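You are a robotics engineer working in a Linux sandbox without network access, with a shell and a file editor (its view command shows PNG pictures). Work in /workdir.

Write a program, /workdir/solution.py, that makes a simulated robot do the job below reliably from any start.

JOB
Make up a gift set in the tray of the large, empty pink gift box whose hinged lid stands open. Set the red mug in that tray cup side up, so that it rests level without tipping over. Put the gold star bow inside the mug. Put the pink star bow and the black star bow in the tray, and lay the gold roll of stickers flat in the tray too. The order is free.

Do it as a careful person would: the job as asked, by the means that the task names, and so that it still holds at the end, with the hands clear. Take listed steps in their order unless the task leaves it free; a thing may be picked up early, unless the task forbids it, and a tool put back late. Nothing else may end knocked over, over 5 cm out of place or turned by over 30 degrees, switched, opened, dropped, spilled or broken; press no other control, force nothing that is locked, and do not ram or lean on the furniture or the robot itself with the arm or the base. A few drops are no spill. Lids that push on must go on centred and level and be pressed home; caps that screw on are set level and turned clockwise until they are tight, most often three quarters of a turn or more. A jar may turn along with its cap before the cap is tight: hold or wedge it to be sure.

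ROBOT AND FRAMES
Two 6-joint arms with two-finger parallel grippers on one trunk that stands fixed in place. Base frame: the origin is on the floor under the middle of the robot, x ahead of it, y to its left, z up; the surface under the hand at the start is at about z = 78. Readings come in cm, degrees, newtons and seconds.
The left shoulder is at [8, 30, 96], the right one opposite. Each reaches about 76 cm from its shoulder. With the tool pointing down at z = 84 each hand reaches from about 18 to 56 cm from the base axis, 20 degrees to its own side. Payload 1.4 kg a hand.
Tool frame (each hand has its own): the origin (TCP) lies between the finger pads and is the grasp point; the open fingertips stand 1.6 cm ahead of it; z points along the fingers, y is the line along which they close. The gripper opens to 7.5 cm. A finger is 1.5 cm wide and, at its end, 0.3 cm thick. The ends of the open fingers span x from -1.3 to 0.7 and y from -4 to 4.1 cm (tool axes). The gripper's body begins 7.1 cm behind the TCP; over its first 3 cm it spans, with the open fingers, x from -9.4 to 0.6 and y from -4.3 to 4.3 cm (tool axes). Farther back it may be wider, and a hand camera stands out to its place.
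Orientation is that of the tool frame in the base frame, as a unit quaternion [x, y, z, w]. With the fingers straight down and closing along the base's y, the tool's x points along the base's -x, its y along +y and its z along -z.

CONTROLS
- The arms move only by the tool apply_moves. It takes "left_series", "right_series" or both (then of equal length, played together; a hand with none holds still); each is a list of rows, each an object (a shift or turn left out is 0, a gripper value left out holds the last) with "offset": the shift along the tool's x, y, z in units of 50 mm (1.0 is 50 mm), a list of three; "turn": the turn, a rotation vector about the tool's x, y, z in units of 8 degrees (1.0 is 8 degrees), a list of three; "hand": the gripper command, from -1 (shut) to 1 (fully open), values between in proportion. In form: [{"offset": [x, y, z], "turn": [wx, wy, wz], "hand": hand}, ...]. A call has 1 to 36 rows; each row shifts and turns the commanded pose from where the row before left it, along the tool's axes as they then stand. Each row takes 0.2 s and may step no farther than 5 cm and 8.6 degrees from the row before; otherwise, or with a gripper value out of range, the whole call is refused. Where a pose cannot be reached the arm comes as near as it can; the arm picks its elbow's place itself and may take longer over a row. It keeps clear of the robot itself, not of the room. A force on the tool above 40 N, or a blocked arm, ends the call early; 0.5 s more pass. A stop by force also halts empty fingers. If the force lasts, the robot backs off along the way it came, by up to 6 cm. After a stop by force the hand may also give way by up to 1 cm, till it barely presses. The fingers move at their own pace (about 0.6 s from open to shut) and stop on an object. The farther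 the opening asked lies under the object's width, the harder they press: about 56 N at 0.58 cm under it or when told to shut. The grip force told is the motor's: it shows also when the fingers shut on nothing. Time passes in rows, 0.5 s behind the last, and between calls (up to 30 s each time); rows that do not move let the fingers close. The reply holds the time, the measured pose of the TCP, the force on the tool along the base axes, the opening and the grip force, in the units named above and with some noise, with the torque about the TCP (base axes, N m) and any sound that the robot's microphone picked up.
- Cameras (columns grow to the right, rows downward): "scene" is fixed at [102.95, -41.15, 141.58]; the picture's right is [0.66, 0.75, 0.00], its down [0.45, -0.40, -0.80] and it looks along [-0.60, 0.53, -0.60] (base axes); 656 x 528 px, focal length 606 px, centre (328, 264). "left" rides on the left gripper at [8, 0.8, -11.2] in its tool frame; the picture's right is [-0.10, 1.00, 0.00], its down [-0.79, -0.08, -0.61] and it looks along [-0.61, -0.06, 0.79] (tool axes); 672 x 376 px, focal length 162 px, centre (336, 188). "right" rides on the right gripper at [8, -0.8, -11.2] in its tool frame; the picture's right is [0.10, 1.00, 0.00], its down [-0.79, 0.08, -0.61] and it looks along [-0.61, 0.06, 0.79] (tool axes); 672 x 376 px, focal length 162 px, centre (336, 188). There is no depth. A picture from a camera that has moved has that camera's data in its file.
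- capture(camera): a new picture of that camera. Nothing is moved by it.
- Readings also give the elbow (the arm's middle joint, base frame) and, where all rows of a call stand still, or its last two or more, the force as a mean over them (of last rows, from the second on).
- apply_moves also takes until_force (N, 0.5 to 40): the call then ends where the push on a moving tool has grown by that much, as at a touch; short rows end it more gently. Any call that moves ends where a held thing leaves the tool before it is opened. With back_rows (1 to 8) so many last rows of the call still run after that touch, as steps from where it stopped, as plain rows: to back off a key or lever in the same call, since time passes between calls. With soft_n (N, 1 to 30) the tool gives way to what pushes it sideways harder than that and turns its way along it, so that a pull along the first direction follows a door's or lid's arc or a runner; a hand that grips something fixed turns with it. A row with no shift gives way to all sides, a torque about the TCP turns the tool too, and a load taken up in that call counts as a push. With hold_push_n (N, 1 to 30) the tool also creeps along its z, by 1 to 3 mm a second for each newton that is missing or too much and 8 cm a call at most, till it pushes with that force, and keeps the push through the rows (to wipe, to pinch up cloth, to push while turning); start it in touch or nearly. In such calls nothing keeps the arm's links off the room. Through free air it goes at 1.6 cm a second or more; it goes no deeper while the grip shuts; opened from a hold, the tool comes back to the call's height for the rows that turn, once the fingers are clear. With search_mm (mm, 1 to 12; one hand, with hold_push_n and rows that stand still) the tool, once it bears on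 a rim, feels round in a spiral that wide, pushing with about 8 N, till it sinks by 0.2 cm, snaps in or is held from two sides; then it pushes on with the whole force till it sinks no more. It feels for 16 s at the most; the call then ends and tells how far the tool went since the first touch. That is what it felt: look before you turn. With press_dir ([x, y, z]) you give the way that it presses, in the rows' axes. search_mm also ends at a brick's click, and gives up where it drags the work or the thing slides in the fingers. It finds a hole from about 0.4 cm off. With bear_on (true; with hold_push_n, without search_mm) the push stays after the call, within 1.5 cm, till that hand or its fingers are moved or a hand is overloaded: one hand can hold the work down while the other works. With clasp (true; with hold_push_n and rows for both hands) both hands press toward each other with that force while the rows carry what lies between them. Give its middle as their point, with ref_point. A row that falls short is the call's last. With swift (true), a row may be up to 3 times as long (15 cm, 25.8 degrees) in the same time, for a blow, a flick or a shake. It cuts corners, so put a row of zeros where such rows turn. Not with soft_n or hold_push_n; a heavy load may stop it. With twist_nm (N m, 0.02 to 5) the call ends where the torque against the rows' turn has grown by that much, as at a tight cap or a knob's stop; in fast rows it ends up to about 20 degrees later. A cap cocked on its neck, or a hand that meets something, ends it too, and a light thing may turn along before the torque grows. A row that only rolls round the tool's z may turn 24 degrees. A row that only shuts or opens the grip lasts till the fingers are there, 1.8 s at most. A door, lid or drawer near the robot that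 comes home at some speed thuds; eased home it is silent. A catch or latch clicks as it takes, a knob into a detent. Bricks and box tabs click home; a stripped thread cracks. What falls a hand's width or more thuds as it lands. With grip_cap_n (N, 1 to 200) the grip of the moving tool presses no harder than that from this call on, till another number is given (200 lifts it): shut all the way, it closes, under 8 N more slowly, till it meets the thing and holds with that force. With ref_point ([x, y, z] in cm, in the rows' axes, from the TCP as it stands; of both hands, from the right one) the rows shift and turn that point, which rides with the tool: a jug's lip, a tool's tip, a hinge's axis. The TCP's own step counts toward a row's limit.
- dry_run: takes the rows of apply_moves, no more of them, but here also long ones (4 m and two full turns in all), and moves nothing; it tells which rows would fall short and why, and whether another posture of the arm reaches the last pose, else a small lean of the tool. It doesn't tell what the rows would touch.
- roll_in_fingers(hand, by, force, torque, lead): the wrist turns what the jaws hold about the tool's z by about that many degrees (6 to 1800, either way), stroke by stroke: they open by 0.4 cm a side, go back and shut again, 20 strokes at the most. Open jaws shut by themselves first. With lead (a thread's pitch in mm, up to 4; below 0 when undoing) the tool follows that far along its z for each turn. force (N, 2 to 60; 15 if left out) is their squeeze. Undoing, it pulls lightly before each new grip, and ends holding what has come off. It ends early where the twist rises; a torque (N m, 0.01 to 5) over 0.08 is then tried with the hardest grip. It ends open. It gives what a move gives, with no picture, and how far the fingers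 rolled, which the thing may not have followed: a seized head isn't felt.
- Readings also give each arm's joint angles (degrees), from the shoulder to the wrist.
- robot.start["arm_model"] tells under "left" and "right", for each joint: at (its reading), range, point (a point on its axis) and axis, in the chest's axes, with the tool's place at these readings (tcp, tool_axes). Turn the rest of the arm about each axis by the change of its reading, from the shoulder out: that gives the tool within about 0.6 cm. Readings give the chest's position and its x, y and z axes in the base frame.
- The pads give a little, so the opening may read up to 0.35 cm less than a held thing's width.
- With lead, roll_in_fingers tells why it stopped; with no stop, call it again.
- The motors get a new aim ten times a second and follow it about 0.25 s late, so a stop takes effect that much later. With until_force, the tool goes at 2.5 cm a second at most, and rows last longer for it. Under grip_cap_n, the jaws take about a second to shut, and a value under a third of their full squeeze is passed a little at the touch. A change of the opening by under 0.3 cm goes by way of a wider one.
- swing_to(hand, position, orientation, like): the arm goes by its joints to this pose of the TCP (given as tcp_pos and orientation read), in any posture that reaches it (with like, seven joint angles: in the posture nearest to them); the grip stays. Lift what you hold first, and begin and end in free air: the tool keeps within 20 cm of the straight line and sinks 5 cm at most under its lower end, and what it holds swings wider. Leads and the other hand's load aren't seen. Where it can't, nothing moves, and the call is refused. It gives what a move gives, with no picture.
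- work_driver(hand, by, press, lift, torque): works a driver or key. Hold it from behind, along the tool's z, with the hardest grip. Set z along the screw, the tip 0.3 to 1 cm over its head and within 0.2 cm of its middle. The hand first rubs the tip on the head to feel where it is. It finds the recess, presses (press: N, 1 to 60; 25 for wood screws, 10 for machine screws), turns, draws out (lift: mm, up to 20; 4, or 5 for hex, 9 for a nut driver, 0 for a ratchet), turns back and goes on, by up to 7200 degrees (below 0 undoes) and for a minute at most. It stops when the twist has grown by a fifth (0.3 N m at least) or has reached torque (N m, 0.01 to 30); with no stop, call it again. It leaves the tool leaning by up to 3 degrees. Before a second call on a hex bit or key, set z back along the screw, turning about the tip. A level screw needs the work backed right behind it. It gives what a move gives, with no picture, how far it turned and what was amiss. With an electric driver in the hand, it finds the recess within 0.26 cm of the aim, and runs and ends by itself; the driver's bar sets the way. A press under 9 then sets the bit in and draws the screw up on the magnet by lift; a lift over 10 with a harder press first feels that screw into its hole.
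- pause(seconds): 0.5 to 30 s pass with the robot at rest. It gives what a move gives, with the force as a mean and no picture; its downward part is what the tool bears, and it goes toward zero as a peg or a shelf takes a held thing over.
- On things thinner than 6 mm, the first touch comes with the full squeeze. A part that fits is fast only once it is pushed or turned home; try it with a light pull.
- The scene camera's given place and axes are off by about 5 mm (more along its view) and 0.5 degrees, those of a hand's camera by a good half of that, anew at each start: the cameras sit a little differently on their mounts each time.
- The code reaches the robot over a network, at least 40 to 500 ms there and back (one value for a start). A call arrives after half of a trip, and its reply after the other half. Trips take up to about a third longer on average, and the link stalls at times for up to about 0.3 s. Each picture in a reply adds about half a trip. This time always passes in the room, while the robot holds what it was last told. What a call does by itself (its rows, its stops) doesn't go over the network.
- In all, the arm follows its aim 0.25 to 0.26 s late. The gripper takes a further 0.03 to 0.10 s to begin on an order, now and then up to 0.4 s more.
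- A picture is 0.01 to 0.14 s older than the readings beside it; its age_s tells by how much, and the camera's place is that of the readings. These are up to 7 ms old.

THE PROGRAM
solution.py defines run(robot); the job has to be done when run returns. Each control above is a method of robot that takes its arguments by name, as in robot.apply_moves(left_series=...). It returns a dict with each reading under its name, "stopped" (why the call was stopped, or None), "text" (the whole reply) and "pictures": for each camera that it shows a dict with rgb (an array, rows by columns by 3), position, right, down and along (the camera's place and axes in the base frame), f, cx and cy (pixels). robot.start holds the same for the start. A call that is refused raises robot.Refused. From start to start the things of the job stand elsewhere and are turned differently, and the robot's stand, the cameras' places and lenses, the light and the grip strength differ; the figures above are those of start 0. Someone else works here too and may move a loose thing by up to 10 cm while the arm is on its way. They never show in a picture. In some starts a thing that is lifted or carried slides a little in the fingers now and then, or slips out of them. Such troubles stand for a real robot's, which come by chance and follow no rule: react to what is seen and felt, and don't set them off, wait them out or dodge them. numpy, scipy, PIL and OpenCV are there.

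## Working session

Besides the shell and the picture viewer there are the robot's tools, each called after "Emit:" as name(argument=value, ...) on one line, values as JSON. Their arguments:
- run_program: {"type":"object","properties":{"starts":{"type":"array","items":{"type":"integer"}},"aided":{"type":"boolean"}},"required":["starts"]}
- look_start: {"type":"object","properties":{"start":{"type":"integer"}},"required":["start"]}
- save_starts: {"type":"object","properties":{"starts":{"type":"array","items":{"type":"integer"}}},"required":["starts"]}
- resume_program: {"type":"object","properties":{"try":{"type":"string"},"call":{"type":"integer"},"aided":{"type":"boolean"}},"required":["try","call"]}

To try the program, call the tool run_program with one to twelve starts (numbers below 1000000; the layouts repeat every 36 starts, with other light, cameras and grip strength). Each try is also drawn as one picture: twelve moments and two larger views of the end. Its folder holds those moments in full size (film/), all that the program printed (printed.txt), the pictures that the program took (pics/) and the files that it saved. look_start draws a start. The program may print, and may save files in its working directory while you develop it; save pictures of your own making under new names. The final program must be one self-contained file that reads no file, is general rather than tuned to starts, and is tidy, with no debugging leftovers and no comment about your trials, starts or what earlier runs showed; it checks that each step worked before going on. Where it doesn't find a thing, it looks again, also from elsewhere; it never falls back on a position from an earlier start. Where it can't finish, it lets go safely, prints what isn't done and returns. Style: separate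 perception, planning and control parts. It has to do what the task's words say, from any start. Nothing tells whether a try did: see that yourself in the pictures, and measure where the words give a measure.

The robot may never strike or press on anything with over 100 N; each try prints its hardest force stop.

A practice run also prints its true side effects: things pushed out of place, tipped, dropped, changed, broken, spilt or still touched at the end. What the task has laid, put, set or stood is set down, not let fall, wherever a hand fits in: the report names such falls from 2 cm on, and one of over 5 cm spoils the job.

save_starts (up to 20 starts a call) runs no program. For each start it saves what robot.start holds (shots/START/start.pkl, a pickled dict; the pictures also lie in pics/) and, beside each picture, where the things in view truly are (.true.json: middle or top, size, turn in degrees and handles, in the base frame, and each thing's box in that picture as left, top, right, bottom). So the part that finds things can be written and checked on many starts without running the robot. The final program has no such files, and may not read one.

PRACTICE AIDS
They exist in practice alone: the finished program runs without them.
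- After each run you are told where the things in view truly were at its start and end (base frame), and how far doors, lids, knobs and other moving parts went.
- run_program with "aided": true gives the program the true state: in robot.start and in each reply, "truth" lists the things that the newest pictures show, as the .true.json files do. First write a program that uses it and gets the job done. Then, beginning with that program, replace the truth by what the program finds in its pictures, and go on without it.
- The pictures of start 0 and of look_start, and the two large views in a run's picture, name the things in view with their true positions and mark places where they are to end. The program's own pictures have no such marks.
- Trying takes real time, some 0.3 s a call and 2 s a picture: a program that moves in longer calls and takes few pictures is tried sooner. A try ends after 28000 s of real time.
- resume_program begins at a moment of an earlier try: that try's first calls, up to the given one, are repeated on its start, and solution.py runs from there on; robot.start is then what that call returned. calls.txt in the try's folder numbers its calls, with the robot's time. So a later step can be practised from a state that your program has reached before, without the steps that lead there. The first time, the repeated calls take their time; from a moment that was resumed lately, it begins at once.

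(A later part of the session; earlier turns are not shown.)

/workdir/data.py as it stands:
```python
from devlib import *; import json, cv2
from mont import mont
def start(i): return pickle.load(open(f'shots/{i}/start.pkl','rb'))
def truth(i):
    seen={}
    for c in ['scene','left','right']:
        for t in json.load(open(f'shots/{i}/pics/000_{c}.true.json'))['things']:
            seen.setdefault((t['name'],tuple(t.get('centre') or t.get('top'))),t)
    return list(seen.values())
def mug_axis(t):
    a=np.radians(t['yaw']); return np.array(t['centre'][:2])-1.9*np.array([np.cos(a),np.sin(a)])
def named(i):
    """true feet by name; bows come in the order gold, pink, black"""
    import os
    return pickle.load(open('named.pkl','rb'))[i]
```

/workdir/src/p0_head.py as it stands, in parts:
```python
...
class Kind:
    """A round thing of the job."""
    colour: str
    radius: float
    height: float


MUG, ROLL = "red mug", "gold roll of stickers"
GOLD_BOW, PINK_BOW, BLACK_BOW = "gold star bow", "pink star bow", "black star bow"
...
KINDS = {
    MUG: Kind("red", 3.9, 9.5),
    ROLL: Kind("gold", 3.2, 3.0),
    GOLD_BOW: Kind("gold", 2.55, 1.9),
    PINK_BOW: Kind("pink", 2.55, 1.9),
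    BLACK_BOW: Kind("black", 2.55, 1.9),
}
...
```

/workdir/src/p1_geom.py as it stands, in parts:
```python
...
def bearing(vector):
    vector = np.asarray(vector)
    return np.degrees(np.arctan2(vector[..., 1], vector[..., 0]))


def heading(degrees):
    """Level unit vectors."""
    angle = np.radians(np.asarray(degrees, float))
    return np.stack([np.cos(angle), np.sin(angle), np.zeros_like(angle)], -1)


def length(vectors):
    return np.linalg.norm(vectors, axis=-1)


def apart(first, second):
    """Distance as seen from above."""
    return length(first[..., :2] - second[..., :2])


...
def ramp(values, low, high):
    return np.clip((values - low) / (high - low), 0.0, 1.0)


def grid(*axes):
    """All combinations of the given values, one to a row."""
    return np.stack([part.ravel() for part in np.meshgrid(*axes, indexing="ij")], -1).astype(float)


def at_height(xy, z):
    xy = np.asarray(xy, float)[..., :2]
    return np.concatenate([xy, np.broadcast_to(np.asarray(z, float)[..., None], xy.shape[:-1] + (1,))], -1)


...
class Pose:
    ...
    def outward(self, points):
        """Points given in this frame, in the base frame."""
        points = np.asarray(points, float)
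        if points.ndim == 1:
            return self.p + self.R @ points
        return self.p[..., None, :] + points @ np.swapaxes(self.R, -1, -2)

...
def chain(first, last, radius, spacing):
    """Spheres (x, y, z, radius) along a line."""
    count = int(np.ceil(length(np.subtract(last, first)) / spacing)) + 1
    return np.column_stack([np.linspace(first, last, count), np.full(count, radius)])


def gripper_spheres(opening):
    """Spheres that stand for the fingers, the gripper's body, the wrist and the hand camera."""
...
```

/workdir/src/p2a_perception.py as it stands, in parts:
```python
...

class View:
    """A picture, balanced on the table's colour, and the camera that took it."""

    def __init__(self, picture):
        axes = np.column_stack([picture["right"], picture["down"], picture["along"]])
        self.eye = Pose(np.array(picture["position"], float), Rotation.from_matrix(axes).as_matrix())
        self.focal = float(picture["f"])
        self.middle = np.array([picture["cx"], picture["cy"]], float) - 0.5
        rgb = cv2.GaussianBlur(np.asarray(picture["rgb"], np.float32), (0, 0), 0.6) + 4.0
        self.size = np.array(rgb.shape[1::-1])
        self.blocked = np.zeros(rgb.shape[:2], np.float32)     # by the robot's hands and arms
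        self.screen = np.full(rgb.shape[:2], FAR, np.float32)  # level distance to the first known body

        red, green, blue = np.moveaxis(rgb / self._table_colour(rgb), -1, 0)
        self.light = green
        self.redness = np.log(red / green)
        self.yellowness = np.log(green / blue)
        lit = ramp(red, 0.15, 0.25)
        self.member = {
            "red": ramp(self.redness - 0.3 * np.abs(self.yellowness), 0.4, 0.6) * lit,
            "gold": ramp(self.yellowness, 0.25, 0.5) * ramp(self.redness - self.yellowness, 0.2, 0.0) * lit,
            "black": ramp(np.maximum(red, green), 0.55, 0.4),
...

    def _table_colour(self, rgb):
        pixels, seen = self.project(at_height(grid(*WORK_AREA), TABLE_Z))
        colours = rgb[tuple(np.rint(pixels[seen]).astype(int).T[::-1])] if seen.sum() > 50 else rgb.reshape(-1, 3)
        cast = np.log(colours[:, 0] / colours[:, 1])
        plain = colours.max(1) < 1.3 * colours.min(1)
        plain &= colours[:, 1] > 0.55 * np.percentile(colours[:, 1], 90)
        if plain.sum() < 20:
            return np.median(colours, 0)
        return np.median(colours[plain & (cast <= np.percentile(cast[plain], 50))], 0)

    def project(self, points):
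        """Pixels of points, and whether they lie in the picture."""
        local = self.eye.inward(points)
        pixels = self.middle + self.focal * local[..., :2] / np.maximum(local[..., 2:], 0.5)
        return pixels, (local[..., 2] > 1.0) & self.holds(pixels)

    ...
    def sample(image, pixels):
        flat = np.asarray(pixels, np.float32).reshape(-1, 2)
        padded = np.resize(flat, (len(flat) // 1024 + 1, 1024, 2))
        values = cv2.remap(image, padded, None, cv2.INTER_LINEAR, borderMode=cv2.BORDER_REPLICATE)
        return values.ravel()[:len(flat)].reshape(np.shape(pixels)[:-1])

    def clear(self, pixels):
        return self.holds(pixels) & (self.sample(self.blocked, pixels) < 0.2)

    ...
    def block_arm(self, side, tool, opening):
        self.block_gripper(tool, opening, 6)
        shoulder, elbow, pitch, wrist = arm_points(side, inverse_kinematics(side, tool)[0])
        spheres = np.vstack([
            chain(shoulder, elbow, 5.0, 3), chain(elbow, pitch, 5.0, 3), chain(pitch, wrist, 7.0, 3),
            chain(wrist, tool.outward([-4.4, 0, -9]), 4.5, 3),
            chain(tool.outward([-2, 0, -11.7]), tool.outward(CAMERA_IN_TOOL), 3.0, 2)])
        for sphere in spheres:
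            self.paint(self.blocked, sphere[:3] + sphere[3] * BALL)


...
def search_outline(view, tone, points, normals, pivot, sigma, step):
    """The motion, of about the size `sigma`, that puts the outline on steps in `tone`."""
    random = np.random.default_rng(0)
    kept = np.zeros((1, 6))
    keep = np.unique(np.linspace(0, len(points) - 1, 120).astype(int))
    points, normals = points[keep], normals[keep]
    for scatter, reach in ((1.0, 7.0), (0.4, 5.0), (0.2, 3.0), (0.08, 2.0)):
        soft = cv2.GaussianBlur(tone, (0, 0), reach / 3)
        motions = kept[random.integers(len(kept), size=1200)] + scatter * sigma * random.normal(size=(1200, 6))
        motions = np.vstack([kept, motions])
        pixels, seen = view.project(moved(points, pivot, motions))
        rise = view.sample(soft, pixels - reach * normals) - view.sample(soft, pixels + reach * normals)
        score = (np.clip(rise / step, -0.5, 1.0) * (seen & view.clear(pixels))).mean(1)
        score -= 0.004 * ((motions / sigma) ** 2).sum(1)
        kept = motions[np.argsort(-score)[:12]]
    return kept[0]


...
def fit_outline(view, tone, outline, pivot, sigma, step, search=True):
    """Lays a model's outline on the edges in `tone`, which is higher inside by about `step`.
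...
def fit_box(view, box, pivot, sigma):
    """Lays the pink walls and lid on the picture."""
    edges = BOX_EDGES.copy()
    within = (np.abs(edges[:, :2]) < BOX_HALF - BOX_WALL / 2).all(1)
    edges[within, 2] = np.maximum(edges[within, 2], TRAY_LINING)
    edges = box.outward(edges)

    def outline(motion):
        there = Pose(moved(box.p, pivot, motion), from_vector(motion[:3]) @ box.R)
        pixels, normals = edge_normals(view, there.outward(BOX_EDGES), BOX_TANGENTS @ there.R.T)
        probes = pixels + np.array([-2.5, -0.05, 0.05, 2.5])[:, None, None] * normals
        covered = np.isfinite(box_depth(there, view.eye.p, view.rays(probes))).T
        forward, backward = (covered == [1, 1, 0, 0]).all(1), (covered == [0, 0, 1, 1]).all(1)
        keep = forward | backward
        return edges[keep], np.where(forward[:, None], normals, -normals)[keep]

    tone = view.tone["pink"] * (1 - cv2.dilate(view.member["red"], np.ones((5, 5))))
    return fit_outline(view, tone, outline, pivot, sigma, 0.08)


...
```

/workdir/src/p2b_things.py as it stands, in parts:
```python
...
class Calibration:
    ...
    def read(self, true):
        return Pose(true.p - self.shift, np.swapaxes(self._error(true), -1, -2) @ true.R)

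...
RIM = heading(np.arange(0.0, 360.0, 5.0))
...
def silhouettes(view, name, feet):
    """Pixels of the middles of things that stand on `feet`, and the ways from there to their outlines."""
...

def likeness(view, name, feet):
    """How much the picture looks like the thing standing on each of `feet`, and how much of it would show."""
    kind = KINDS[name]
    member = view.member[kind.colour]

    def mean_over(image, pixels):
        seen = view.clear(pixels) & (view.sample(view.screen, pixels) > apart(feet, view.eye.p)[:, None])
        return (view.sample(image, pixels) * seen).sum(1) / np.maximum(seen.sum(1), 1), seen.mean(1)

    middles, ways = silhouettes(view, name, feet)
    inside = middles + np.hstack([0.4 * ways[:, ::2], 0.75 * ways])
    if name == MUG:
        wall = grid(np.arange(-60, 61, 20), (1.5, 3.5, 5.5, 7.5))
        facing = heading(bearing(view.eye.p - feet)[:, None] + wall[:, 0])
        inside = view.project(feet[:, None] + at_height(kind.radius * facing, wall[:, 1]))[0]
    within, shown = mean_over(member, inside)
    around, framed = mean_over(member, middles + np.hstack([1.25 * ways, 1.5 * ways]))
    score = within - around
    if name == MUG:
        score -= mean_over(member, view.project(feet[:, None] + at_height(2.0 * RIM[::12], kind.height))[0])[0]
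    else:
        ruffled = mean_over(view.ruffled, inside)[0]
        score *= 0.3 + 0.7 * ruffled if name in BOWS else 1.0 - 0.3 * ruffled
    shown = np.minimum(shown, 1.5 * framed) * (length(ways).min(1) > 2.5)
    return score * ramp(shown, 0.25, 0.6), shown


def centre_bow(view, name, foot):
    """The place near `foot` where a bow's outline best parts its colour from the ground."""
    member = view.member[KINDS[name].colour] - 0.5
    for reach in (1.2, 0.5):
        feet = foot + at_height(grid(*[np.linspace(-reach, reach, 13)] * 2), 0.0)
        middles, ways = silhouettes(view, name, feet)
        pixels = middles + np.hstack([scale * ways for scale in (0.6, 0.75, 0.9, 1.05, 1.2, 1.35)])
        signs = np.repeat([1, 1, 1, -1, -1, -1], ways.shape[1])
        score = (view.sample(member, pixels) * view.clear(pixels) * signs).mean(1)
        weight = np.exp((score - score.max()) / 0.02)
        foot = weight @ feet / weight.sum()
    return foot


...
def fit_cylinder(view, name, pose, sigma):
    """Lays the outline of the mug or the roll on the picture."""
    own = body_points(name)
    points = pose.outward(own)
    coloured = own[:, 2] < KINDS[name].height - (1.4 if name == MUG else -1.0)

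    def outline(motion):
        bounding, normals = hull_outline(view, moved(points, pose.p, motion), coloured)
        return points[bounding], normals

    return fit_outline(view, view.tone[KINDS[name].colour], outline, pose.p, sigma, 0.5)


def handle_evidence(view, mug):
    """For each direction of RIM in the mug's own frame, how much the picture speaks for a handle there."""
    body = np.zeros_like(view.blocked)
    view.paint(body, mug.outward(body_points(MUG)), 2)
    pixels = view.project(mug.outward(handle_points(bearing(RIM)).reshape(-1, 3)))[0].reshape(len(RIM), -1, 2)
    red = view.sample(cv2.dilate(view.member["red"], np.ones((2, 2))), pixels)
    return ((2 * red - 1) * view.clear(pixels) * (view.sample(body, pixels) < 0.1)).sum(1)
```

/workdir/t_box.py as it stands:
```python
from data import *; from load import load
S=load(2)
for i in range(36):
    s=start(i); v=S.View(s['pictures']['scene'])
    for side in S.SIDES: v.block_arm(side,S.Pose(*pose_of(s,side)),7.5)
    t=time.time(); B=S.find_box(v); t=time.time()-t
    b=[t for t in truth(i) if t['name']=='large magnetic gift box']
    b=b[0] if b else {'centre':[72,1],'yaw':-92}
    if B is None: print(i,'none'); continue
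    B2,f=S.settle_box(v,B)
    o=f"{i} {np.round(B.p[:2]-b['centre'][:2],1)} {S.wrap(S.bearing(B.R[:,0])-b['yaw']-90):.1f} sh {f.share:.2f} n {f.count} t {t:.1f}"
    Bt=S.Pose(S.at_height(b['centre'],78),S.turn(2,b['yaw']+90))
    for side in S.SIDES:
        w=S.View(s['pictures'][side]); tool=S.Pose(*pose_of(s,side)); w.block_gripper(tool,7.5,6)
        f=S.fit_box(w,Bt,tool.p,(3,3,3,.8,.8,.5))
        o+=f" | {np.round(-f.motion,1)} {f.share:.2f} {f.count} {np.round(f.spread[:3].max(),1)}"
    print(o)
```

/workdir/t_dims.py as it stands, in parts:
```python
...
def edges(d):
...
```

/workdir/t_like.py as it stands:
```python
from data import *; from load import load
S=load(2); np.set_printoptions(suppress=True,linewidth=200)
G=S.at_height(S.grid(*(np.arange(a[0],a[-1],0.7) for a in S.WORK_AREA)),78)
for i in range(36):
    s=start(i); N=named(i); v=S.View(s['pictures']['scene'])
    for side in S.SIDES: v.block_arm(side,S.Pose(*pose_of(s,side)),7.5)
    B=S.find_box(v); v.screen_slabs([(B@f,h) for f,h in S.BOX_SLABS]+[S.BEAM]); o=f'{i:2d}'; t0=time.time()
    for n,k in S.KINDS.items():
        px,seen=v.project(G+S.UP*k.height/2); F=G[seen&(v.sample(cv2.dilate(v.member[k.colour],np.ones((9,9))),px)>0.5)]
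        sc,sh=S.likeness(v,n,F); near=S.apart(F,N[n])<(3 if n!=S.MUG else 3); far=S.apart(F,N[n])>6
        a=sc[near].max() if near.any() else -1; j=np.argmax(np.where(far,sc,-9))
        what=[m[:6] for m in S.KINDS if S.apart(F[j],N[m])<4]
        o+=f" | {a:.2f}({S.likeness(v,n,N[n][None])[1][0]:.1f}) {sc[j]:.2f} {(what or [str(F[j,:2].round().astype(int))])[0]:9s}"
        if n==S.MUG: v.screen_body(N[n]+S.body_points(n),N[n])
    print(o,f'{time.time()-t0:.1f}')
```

View /workdir/v/a.png

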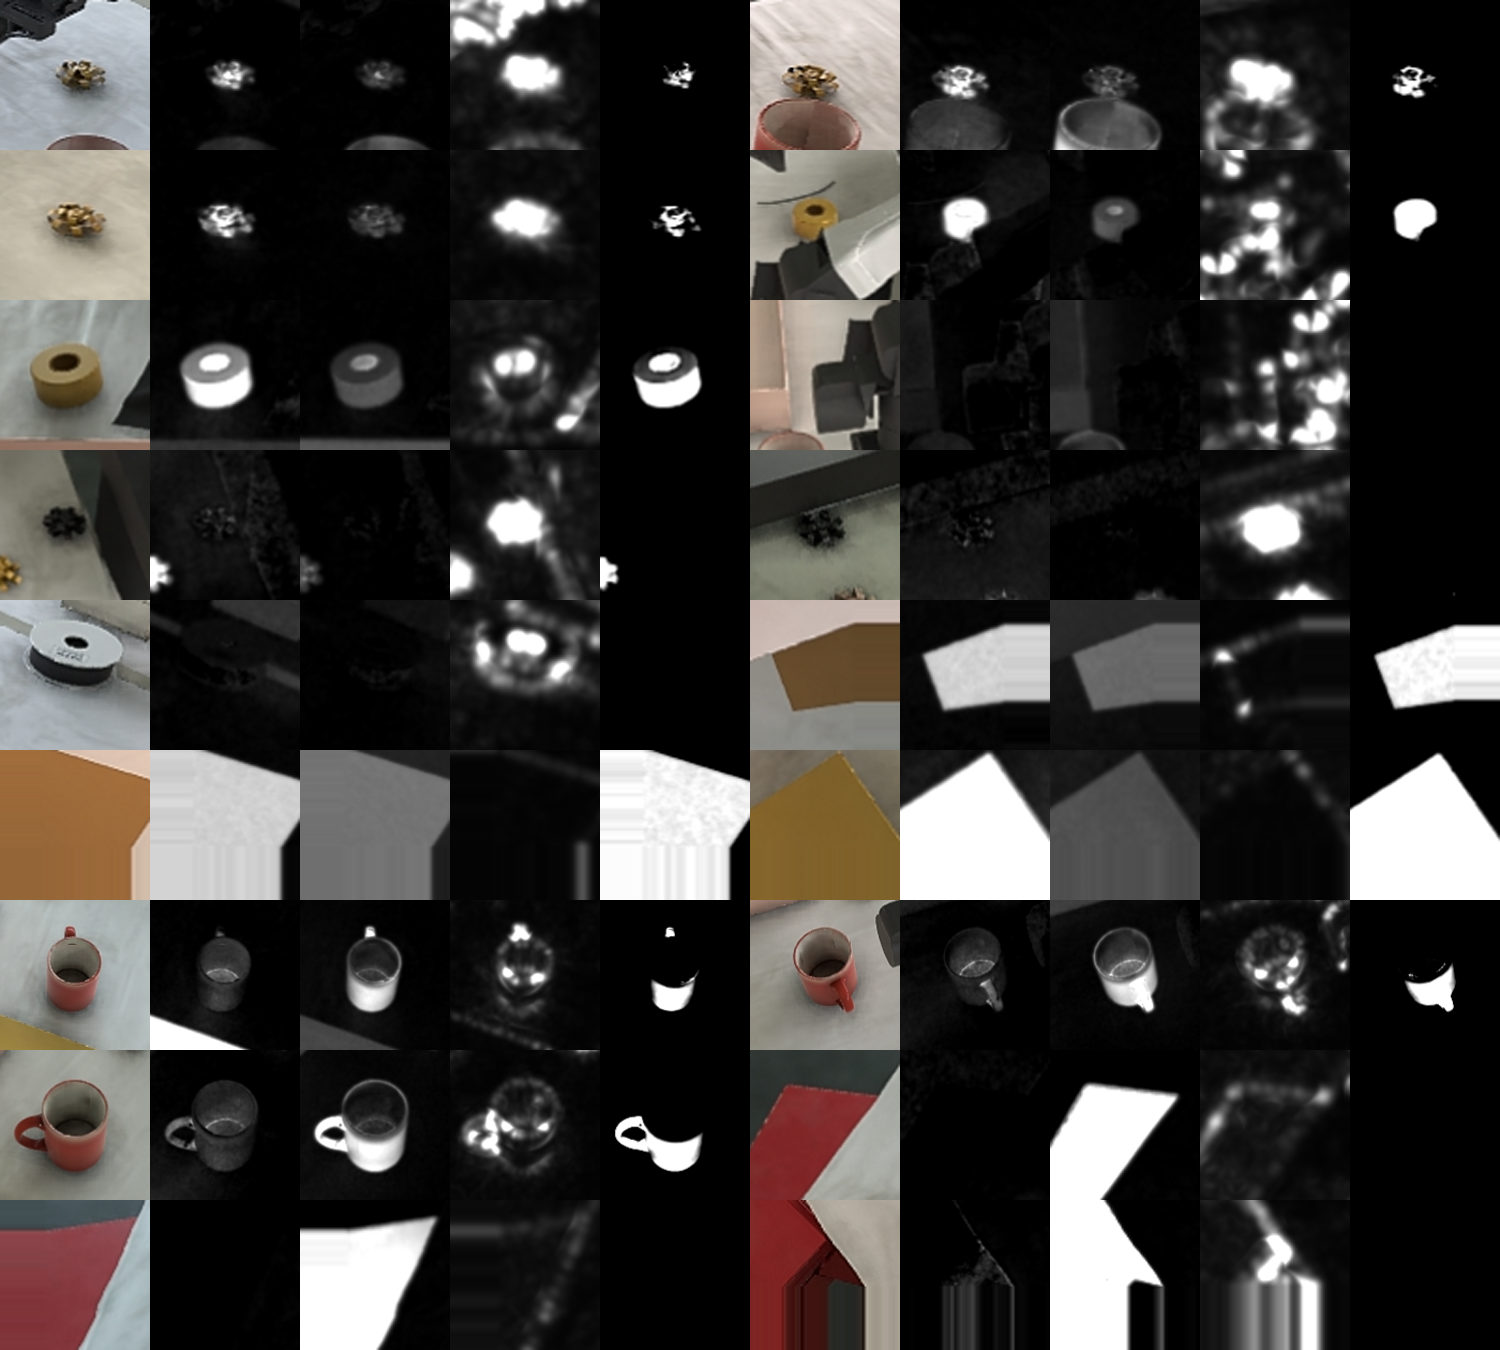

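```bash
cd /workdir && python - <<'EOF'
p='/workdir/src/p2a_perception.py'; s=open(p).read()
a=s.index('        red, green, blue = np.moveaxis'); b=s.index('    def _table_colour')
s=s[:a]+'''        red, green, blue = np.moveaxis(np.float32(rgb / self._table_colour(rgb)), -1, 0)
        self.light = green
        self.redness, self.yellowness = np.log(red / green), np.log(green / blue)
        self.ruffled = ramp(corner_strength(np.log(green)), 0.02, 0.05)
        lit = ramp(red, 0.12, 0.2)
        scarlet = ramp(self.redness - 0.5 * np.abs(self.yellowness), 0.22, 0.4) * lit
        golden = ramp(self.yellowness, 0.12, 0.28) * ramp(self.redness - self.yellowness, 0.1, -0.03) * lit
        rose = ramp(self.redness, 0.04, 0.11) * ramp(self.redness - self.yellowness, 0.0, 0.04) * (1 - scarlet) * lit
        # How much each pixel looks like a part of each thing.
        self.member = {
            MUG: scarlet * ramp(self.yellowness, -0.02, 0.05),
            ROLL: golden,
            GOLD_BOW: blur(golden, 0.8) * self.ruffled,
            PINK_BOW: blur(rose, 0.8) * self.ruffled,
            BLACK_BOW: ramp(np.maximum(red, green), 0.62, 0.42) * (1 - blur(np.maximum(golden, rose), 1.5)) * self.ruffled,
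        }
        vivid = cv2.dilate(np.maximum(ramp(self.redness, 0.4, 0.6), ramp(self.yellowness, 0.25, 0.5)), np.ones((3, 3)))
        self.rosy = np.clip(self.redness, -0.05, 0.3) * ramp(red, 0.3, 0.45) * (1 - vivid)
        # Maps that are linear in the colour, so that a step in them lies on the true edge.
        self.tone = {
            MUG: red - 1.4 * green,
            ROLL: green - 1.3 * blue,
            BOX: (np.clip(red - green - 0.5 * np.maximum(green - blue - 0.15, 0), -0.05, 0.35)
                  * (1 - cv2.dilate(ramp(self.redness, 0.45, 0.65) * lit, np.ones((5, 5))))),
        }

'''+s[b:]
s=s.replace('''class View:''','''def blur(image, sigma):
    return cv2.GaussianBlur(image, (0, 0), sigma)


def corner_strength(image):
    """The slope in the direction where there is least of it: high in crumpled ribbon, low along edges."""
    across, down = cv2.Sobel(image, -1, 1, 0) / 8, cv2.Sobel(image, -1, 0, 1) / 8
    a, b, c = (blur(product, 2.0) for product in (across * across, across * down, down * down))
    return np.sqrt(np.maximum((a + c) / 2 - np.hypot((a - c) / 2, b), 0.0))


class View:''')
s=s.replace('cv2.GaussianBlur(np.asarray(picture["rgb"], np.float32), (0, 0), 0.6)','blur(np.asarray(picture["rgb"], np.float32), 0.6)')
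s=s.replace('cv2.GaussianBlur(tone, (0, 0), reach / 3)','blur(tone, reach / 3)')
s=s.replace('''    tone = view.tone["pink"] * (1 - cv2.dilate(view.member["red"], np.ones((5, 5))))
    return fit_outline(view, tone,''','''    return fit_outline(view, view.tone[BOX],''')
s=s.replace('''        spheres = np.vstack([
            chain(shoulder, elbow, 5.0, 3), chain(elbow, pitch, 5.0, 3), chain(pitch, wrist, 7.0, 3),
            chain(wrist, tool.outward([-4.4, 0, -9]), 4.5, 3),
            chain(tool.outward([-2, 0, -11.7]), tool.outward(CAMERA_IN_TOOL), 3.0, 2)])
''','''        hand = gripper_spheres(opening)
        spheres = np.vstack([chain(shoulder, elbow, 5.0, 3), chain(elbow, pitch, 5.0, 3), chain(pitch, wrist, 7.0, 3),
                             np.column_stack([tool.outward(hand[:, :3]), hand[:, 3] + 0.1 * length(hand[:, :3])])])
''')
open(p,'w').write(s)
p='/workdir/src/p0_head.py'; s=open(p).read()
s=s.replace('    colour: str\n','').replace('Kind("red", ','Kind(').replace('Kind("gold", ','Kind(').replace('Kind("pink", ','Kind(').replace('Kind("black", ','Kind(')
s=s.replace('MUG, ROLL = "red mug", "gold roll of stickers"','BOX, MUG, ROLL = "pink gift box", "red mug", "gold roll of stickers"')
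open(p,'w').write(s)
p='/workdir/src/p2b_things.py'; s=open(p).read()
s=s.replace('view.member[KINDS[name].colour]','view.member[name]').replace('view.tone[KINDS[name].colour]','view.tone[name]').replace('view.member["red"]','view.member[MUG]')
a=s.index('def likeness'); b=s.index('def centre_bow')
s=s[:a]+'''def likeness(view, name, feet):
    """How much the picture looks like the thing standing on each of `feet`, and how much of it would show."""
    kind = KINDS[name]

    def mean_over(image, pixels):
        seen = view.clear(pixels) & (view.sample(view.screen, pixels) > apart(feet, view.eye.p)[:, None])
        return (view.sample(image, pixels) * seen).sum(1) / np.maximum(seen.sum(1), 1), seen.mean(1)

    def top(radius):
        return view.project(feet[:, None] + at_height(radius * RIM[::6], kind.height))[0]

    middles, ways = silhouettes(view, name, feet)
    inside = middles + np.hstack([0.4 * ways[:, ::2], 0.75 * ways])
    if name == MUG:
        wall = grid(np.arange(-60, 61, 20), (1.5, 3.0, 4.5, 6.0))
        facing = heading(bearing(view.eye.p - feet)[:, None] + wall[:, 0])
        inside = view.project(feet[:, None] + at_height(kind.radius * facing, wall[:, 1]))[0]
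    outside = middles + np.hstack([1.35 * ways, 1.7 * ways])
    within, shown = mean_over(view.member[name], inside)
    score = within - 2.0 * view.sample(view.member[name], outside).mean(1)
    if name == MUG:
        score -= mean_over(view.member[MUG], top(2.6))[0]
    elif name == ROLL:
        hole = mean_over(view.light, top(0.5))[0] / np.maximum(mean_over(view.light, top(2.3))[0], 0.01)
        score *= 0.5 + 0.5 * ramp(hole, 0.85, 0.65)
    shown = np.minimum(shown, 1.5 * mean_over(view.light, outside)[1]) * (length(ways).min(1) > 2.5)
    return score * ramp(shown, 0.25, 0.6), shown


'''+s[b:]
open(p,'w').write(s)
EOF
sed -i 's/v.member\[k.colour\]/v.member[n]/' t_like.py; python t_like.py; python t_box.py | cut -c1-50 | awk '{printf "%s;", $0} END {print ""}'
```

```text
 0 | 0.95(1.0) 0.38 [59 27]   | 0.99(1.0) 0.24 gold s    | 0.56(1.0) 0.55 gold r    | 0.91(1.0) 0.20 [61  7]   | 0.92(1.0) 0.34 [62 57]   0.1
 1 | 0.92(1.0) -0.02 [62  8]   | 1.00(0.5) 0.39 [52  5]   | 0.89(1.0) 0.58 gold r    | 0.94(1.0) 0.29 [78 49]   | 0.72(1.0) 0.24 [87 71]   0.1
 2 | 1.00(1.0) -0.00 [ 65 -41] | 1.00(0.8) 0.40 [48 22]   | 0.92(1.0) 0.57 gold r    | 0.94(1.0) 0.19 [62  8]   | 0.80(1.0) 0.61 [16 24]   0.1
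 3 | 1.00(0.9) 0.15 [81 10]   | 0.99(0.9) 0.31 gold s    | 0.71(1.0) 0.61 gold r    | 0.97(1.0) 0.39 [88 58]   | 0.90(1.0) 0.34 [10 57]   0.2
 4 | 0.99(1.0) 0.22 [ 65 -16] | 1.00(0.8) 0.37 gold s    | 0.84(1.0) 0.75 gold r    | 0.60(0.5) 0.23 [ 31 -58] | 0.99(1.0) 0.38 [ 43 -31] 0.1
 5 | 0.62(1.0) 0.37 [ 60 -44] | 1.00(1.0) 0.18 gold s    | 0.36(0.2) 0.66 gold r    | 0.93(1.0) 0.27 [ 57 -25] | 0.13(0.1) 0.51 [ 59 -42] 0.1
 6 | 1.00(0.8) -0.20 [61 14]   | 1.00(1.0) 0.44 gold s    | 0.90(1.0) 0.72 gold r    | 0.95(0.4) 0.23 [ 53 -31] | 0.48(0.5) 0.37 [16 35]   0.2
 7 | 0.89(1.0) -0.02 [56 25]   | 1.00(1.0) 0.40 gold s    | 0.92(1.0) 0.61 gold r    | 0.92(1.0) 0.30 [74 70]   | 1.00(1.0) 0.35 [63 57]   0.1
 8 | 0.89(1.0) 0.43 [ 48 -51] | 0.85(0.5) 0.43 gold s    | 0.91(1.0) 0.33 gold r    | 0.81(1.0) 0.23 [ 51 -31] | 0.37(1.0) 0.37 [16  1]   0.1
 9 | 0.98(1.0) -0.05 [72 14]   | 1.00(1.0) 0.33 [53 24]   | 0.76(1.0) 0.70 gold r    | 0.96(1.0) 0.15 [67 -7]   | 0.87(1.0) 0.42 [16  5]   0.1
10 | 1.00(1.0) 0.25 [48 29]   | 1.00(1.0) 0.42 gold s    | 0.73(1.0) 0.68 gold r    | 0.88(1.0) 0.22 [57 12]   | 0.98(1.0) 0.41 [58 61]   0.1
11 | 0.83(1.0) 0.33 [67 20]   | 0.56(0.4) 0.38 gold s    | 0.96(1.0) 0.32 [76 20]   | 0.90(1.0) 0.49 [81 45]   | 0.98(1.0) 0.56 [18 49]   0.2
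12 | 0.99(1.0) -0.00 [ 47 -46] | 1.00(1.0) 0.35 gold s    | 0.90(1.0) 0.56 gold r    | 0.96(1.0) 0.30 [88 71]   | 0.99(1.0) 0.33 [61 56]   0.1
13 | 0.43(1.0) 0.18 [69 20]   | 1.00(1.0) 0.39 gold s    | 0.91(1.0) 0.65 gold r    | 0.95(1.0) 0.18 [ 60 -23] | -0.00(0.0) 0.33 [16  2]   0.1
14 | 0.99(0.5) 0.47 [69  6]   | 1.00(1.0) 0.34 [83 11]   | 0.70(1.0) 0.50 gold r    | 0.91(1.0) 0.18 [62 -2]   | 0.86(1.0) 0.43 [62 47]   0.1
15 | 0.91(1.0) 0.02 [ 62 -16] | 1.00(1.0) 0.37 [56  5]   | 0.84(1.0) 0.72 gold r    | 0.96(1.0) 0.25 [ 65 -58] | 0.97(1.0) 0.43 [18 -7]   0.1
16 | 0.98(1.0) 0.35 [ 71 -41] | 1.00(1.0) 0.34 gold s    | 0.71(0.9) 0.71 gold r    | 0.92(1.0) 0.36 [ 61 -22] | 0.24(0.6) 0.70 [ 70 -41] 0.1
17 | 0.91(1.0) 0.35 [ 48 -48] | 1.00(1.0) 0.38 gold s    | 0.89(1.0) 0.53 gold r    | 0.90(1.0) 0.29 [79 64]   | 0.98(1.0) 0.35 [72 32]   0.2
18 | 0.88(1.0) 0.40 [51 27]   | 0.98(0.7) 0.44 [27 23]   | 0.95(1.0) 0.75 gold r    | 0.96(1.0) 0.40 [76 55]   | -0.00(0.0) 0.43 [18 60]   0.1
19 | 0.92(1.0) 0.24 [ 53 -23] | 1.00(1.0) 0.37 gold s    | 0.94(1.0) 0.70 gold r    | 0.97(1.0) 0.14 [ 55 -37] | 0.91(1.0) 0.48 [ 25 -78] 0.1
20 | 0.93(1.0) 0.10 [ 50 -79] | 1.00(1.0) 0.37 gold s    | 0.87(1.0) 0.69 gold r    | 0.93(1.0) 0.26 [ 56 -12] | 0.77(0.6) 0.33 [ 58 -13] 0.1
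21 | 0.96(1.0) 0.18 [ 55 -46] | 1.00(0.8) 0.40 gold s    | 0.93(1.0) 0.50 gold r    | 0.92(1.0) 0.25 [79 64]   | 0.97(1.0) 0.33 [ 28 -16] 0.1
22 | 1.00(1.0) 0.49 [58 24]   | 0.94(0.4) 0.50 gold s    | 0.92(0.9) 0.41 gold r    | -0.00(0.0) 0.43 [84 57]   | 0.98(1.0) 0.64 [23 60]   0.1
23 | 0.89(1.0) 0.31 [59 22]   | 0.62(0.1) 0.36 gold s    | 0.86(0.4) 0.40 gold r    | 0.91(1.0) 0.38 [78 50]   | 0.58(0.2) 0.46 [16 62]   0.1
24 | 0.96(1.0) 0.00 [53 34]   | 1.00(0.9) 0.44 gold s    | 0.87(1.0) 0.81 gold r    | 0.92(1.0) 0.37 [ 59 -23] | 1.00(1.0) 0.39 [48 -9]   0.1
25 | 0.99(1.0) 0.37 [60 15]   | 0.99(0.5) 0.35 [ 92 -15] | 0.95(1.0) 0.66 [ 36 -28] | 0.37(0.4) 0.29 [ 89 -11] | 0.56(1.0) 0.59 [12 45]   0.1
26 | 0.96(1.0) 0.11 [72 35]   | 1.00(1.0) 0.31 [60 27]   | 0.82(1.0) 0.54 gold r    | 0.94(1.0) 0.32 [81 59]   | 0.88(1.0) 0.33 [60 53]   0.1
27 | 0.92(1.0) 0.22 [67 15]   | 1.00(1.0) 0.43 gold s    | 0.88(1.0) 0.78 gold r    | 0.73(1.0) 0.31 [ 60 -23] | 0.72(0.9) 0.47 [48 -9]   0.1
28 | 0.97(1.0) 0.51 [ 72 -35] | 1.00(1.0) 0.42 [44 45]   | 0.72(1.0) 0.61 gold r    | 0.89(1.0) 0.26 [60 15]   | 0.65(1.0) 0.34 [ 70 -32] 0.1
29 | 0.00(0.3) 0.01 [ 18 -22] | 1.00(1.0) 0.40 gold s    | 0.93(1.0) 0.74 [ 26 -27] | 0.98(0.6) 0.49 [79 47]   | 0.92(1.0) 0.51 [ 29 -19] 0.1
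30 | 0.94(1.0) 0.24 [67 23]   | 1.00(1.0) 0.40 gold s    | 0.92(1.0) 0.59 gold r    | 0.96(1.0) 0.28 [79 65]   | 0.98(1.0) 0.32 [67 22]   0.1
31 | 0.93(1.0) -0.11 [50 32]   | 1.00(1.0) 0.34 gold s    | 0.88(1.0) 0.70 [ 25 -24] | 0.96(1.0) 0.25 [44 25]   | 0.95(1.0) 0.29 [37  1]   0.1
32 | 0.78(1.0) 0.00 pink s    | 1.00(0.9) 0.38 gold s    | 0.91(1.0) 0.63 gold r    | 0.96(1.0) 0.28 [ 54 -18] | 0.76(1.0) 0.27 [43 -4]   0.1
33 | 0.98(1.0) 0.11 [58 26]   | 1.00(1.0) 0.35 [50 13]   | 0.79(1.0) 0.71 gold r    | 0.90(1.0) 0.23 [63  2]   | 0.95(1.0) 0.42 [16 -7]   0.1
34 | 0.85(1.0) 0.32 [ 60 -53] | 1.00(0.8) 0.66 gold s    | 0.93(0.9) 0.77 gold r    | 0.90(1.0) 0.19 [ 55 -34] | 0.73(1.0) 0.47 [ 60 -52] 0.1
35 | 0.92(1.0) 0.30 [48 19]   | 1.00(0.8) 0.42 gold s    | 0.90(1.0) 0.47 gold r    | 0.95(1.0) 0.24 [56  3]   | 0.91(1.0) 0.38 [57 56]   0.1
0 [-0.1  0.6] -0.0 sh 0.99 n 230 t 1.3 | [-0.8  0.;1 [ 0.4 -1. ] 0.3 sh 0.99 n 279 t 1.2 | [-0.6  1. ;2 [ 0.7 -0.4] 0.6 sh 0.97 n 232 t 1.6 | [ 1.5 -1.4;3 [ 0.3 -0.4] -0.2 sh 0.95 n 267 t 1.6 | [ 0.2 -0.;4 [-0.5  0.7] -0.1 sh 0.99 n 267 t 1.1 | [ 1.1  2.;5 [ 0.9 -0.1] 0.2 sh 0.88 n 288 t 1.3 | [ 3.  -1. ;6 [-0.6 -0.8] -0.1 sh 0.99 n 259 t 1.4 | [ 0.7 -5.;7 [0.2 0.7] 0.3 sh 0.96 n 301 t 1.5 | [ 0.5 -2.2 -;8 [ 0.1 -0.4] 0.0 sh 0.97 n 194 t 1.4 | [-3.1 -0.7;9 [ 0.6 -0.6] -0.2 sh 0.99 n 289 t 1.4 | [-0.4  5.;10 [0.1 0.6] 0.2 sh 0.78 n 239 t 1.5 | [ 0.7 -0.8 ;11 [ 0.5 -0.3] -0.2 sh 0.83 n 174 t 1.4 | [-0.1  0;12 [-0.3 -0. ] 0.3 sh 0.97 n 271 t 1.5 | [ 1.1 -0.;13 [0.5 0.6] -0.2 sh 0.98 n 270 t 1.5 | [-1.5  1.5;14 [-0.3  0.4] 0.1 sh 0.84 n 201 t 1.5 | [ 0.7  1.;15 [1.1 0.6] 0.2 sh 0.96 n 252 t 1.5 | [2.8 2.2 1.;16 [1.4 1.3] 0.0 sh 0.96 n 322 t 1.5 | [-0.4  0.8 ;17 [ 0.4 -0. ] 0.4 sh 0.95 n 250 t 1.5 | [-1.7 -2.;18 [-1.2 -0.8] 0.6 sh 0.88 n 296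 t 1.4 | [ 1.9 -0.;19 [-0.5  0.2] 0.2 sh 0.93 n 276 t 1.3 | [ 0.7  1.;20 [-0.8  0.4] 0.0 sh 0.93 n 268 t 1.1 | [-0.1  2.;21 [-0.9 -0.3] 0.0 sh 0.92 n 262 t 1.1 | [-1.7 -1.;22 [0.3 0.1] -0.3 sh 0.97 n 310 t 1.2 | [ 3.3  1. ;23 [-1.4 -0.8] -0.2 sh 0.92 n 252 t 1.4 | [-0.6 -1;24 [-0.8  1.2] 0.2 sh 0.98 n 285 t 1.5 | [-1.   1.;25 [ 1.4 -1.1] 0.1 sh 0.77 n 240 t 1.4 | [ 0.8 -0.;26 [-0.5 -1.1] -0.2 sh 0.98 n 246 t 1.7 | [ 0.3 -4;27 [0.6 1. ] 0.3 sh 0.92 n 338 t 1.4 | [ 0.   0.9 ;28 [ 0.1 -1. ] 0.5 sh 0.95 n 268 t 1.2 | [-2.2  2.;29 [-1.1 -1.5] -0.5 sh 0.93 n 253 t 1.3 | [ 0.8 -2;30 [-0.2  0.6] 0.0 sh 0.98 n 257 t 1.3 | [ 2.6  1.;31 [-0.8 -0.7] -0.3 sh 0.94 n 250 t 1.5 | [-1.2  0;32 [-0.2  1.1] -0.2 sh 0.99 n 266 t 1.5 | [ 0.   0;33 [ 0.9 -0.3] -0.2 sh 0.97 n 269 t 1.6 | [-1.1  3;34 [0.1 0.1] -0.4 sh 0.92 n 294 t 1.5 | [ 1.8 -4.7;35 [-0.1 -0.9] 0.5 sh 0.99 n 189 t 1.5 | [ 1.8 -2.;
```

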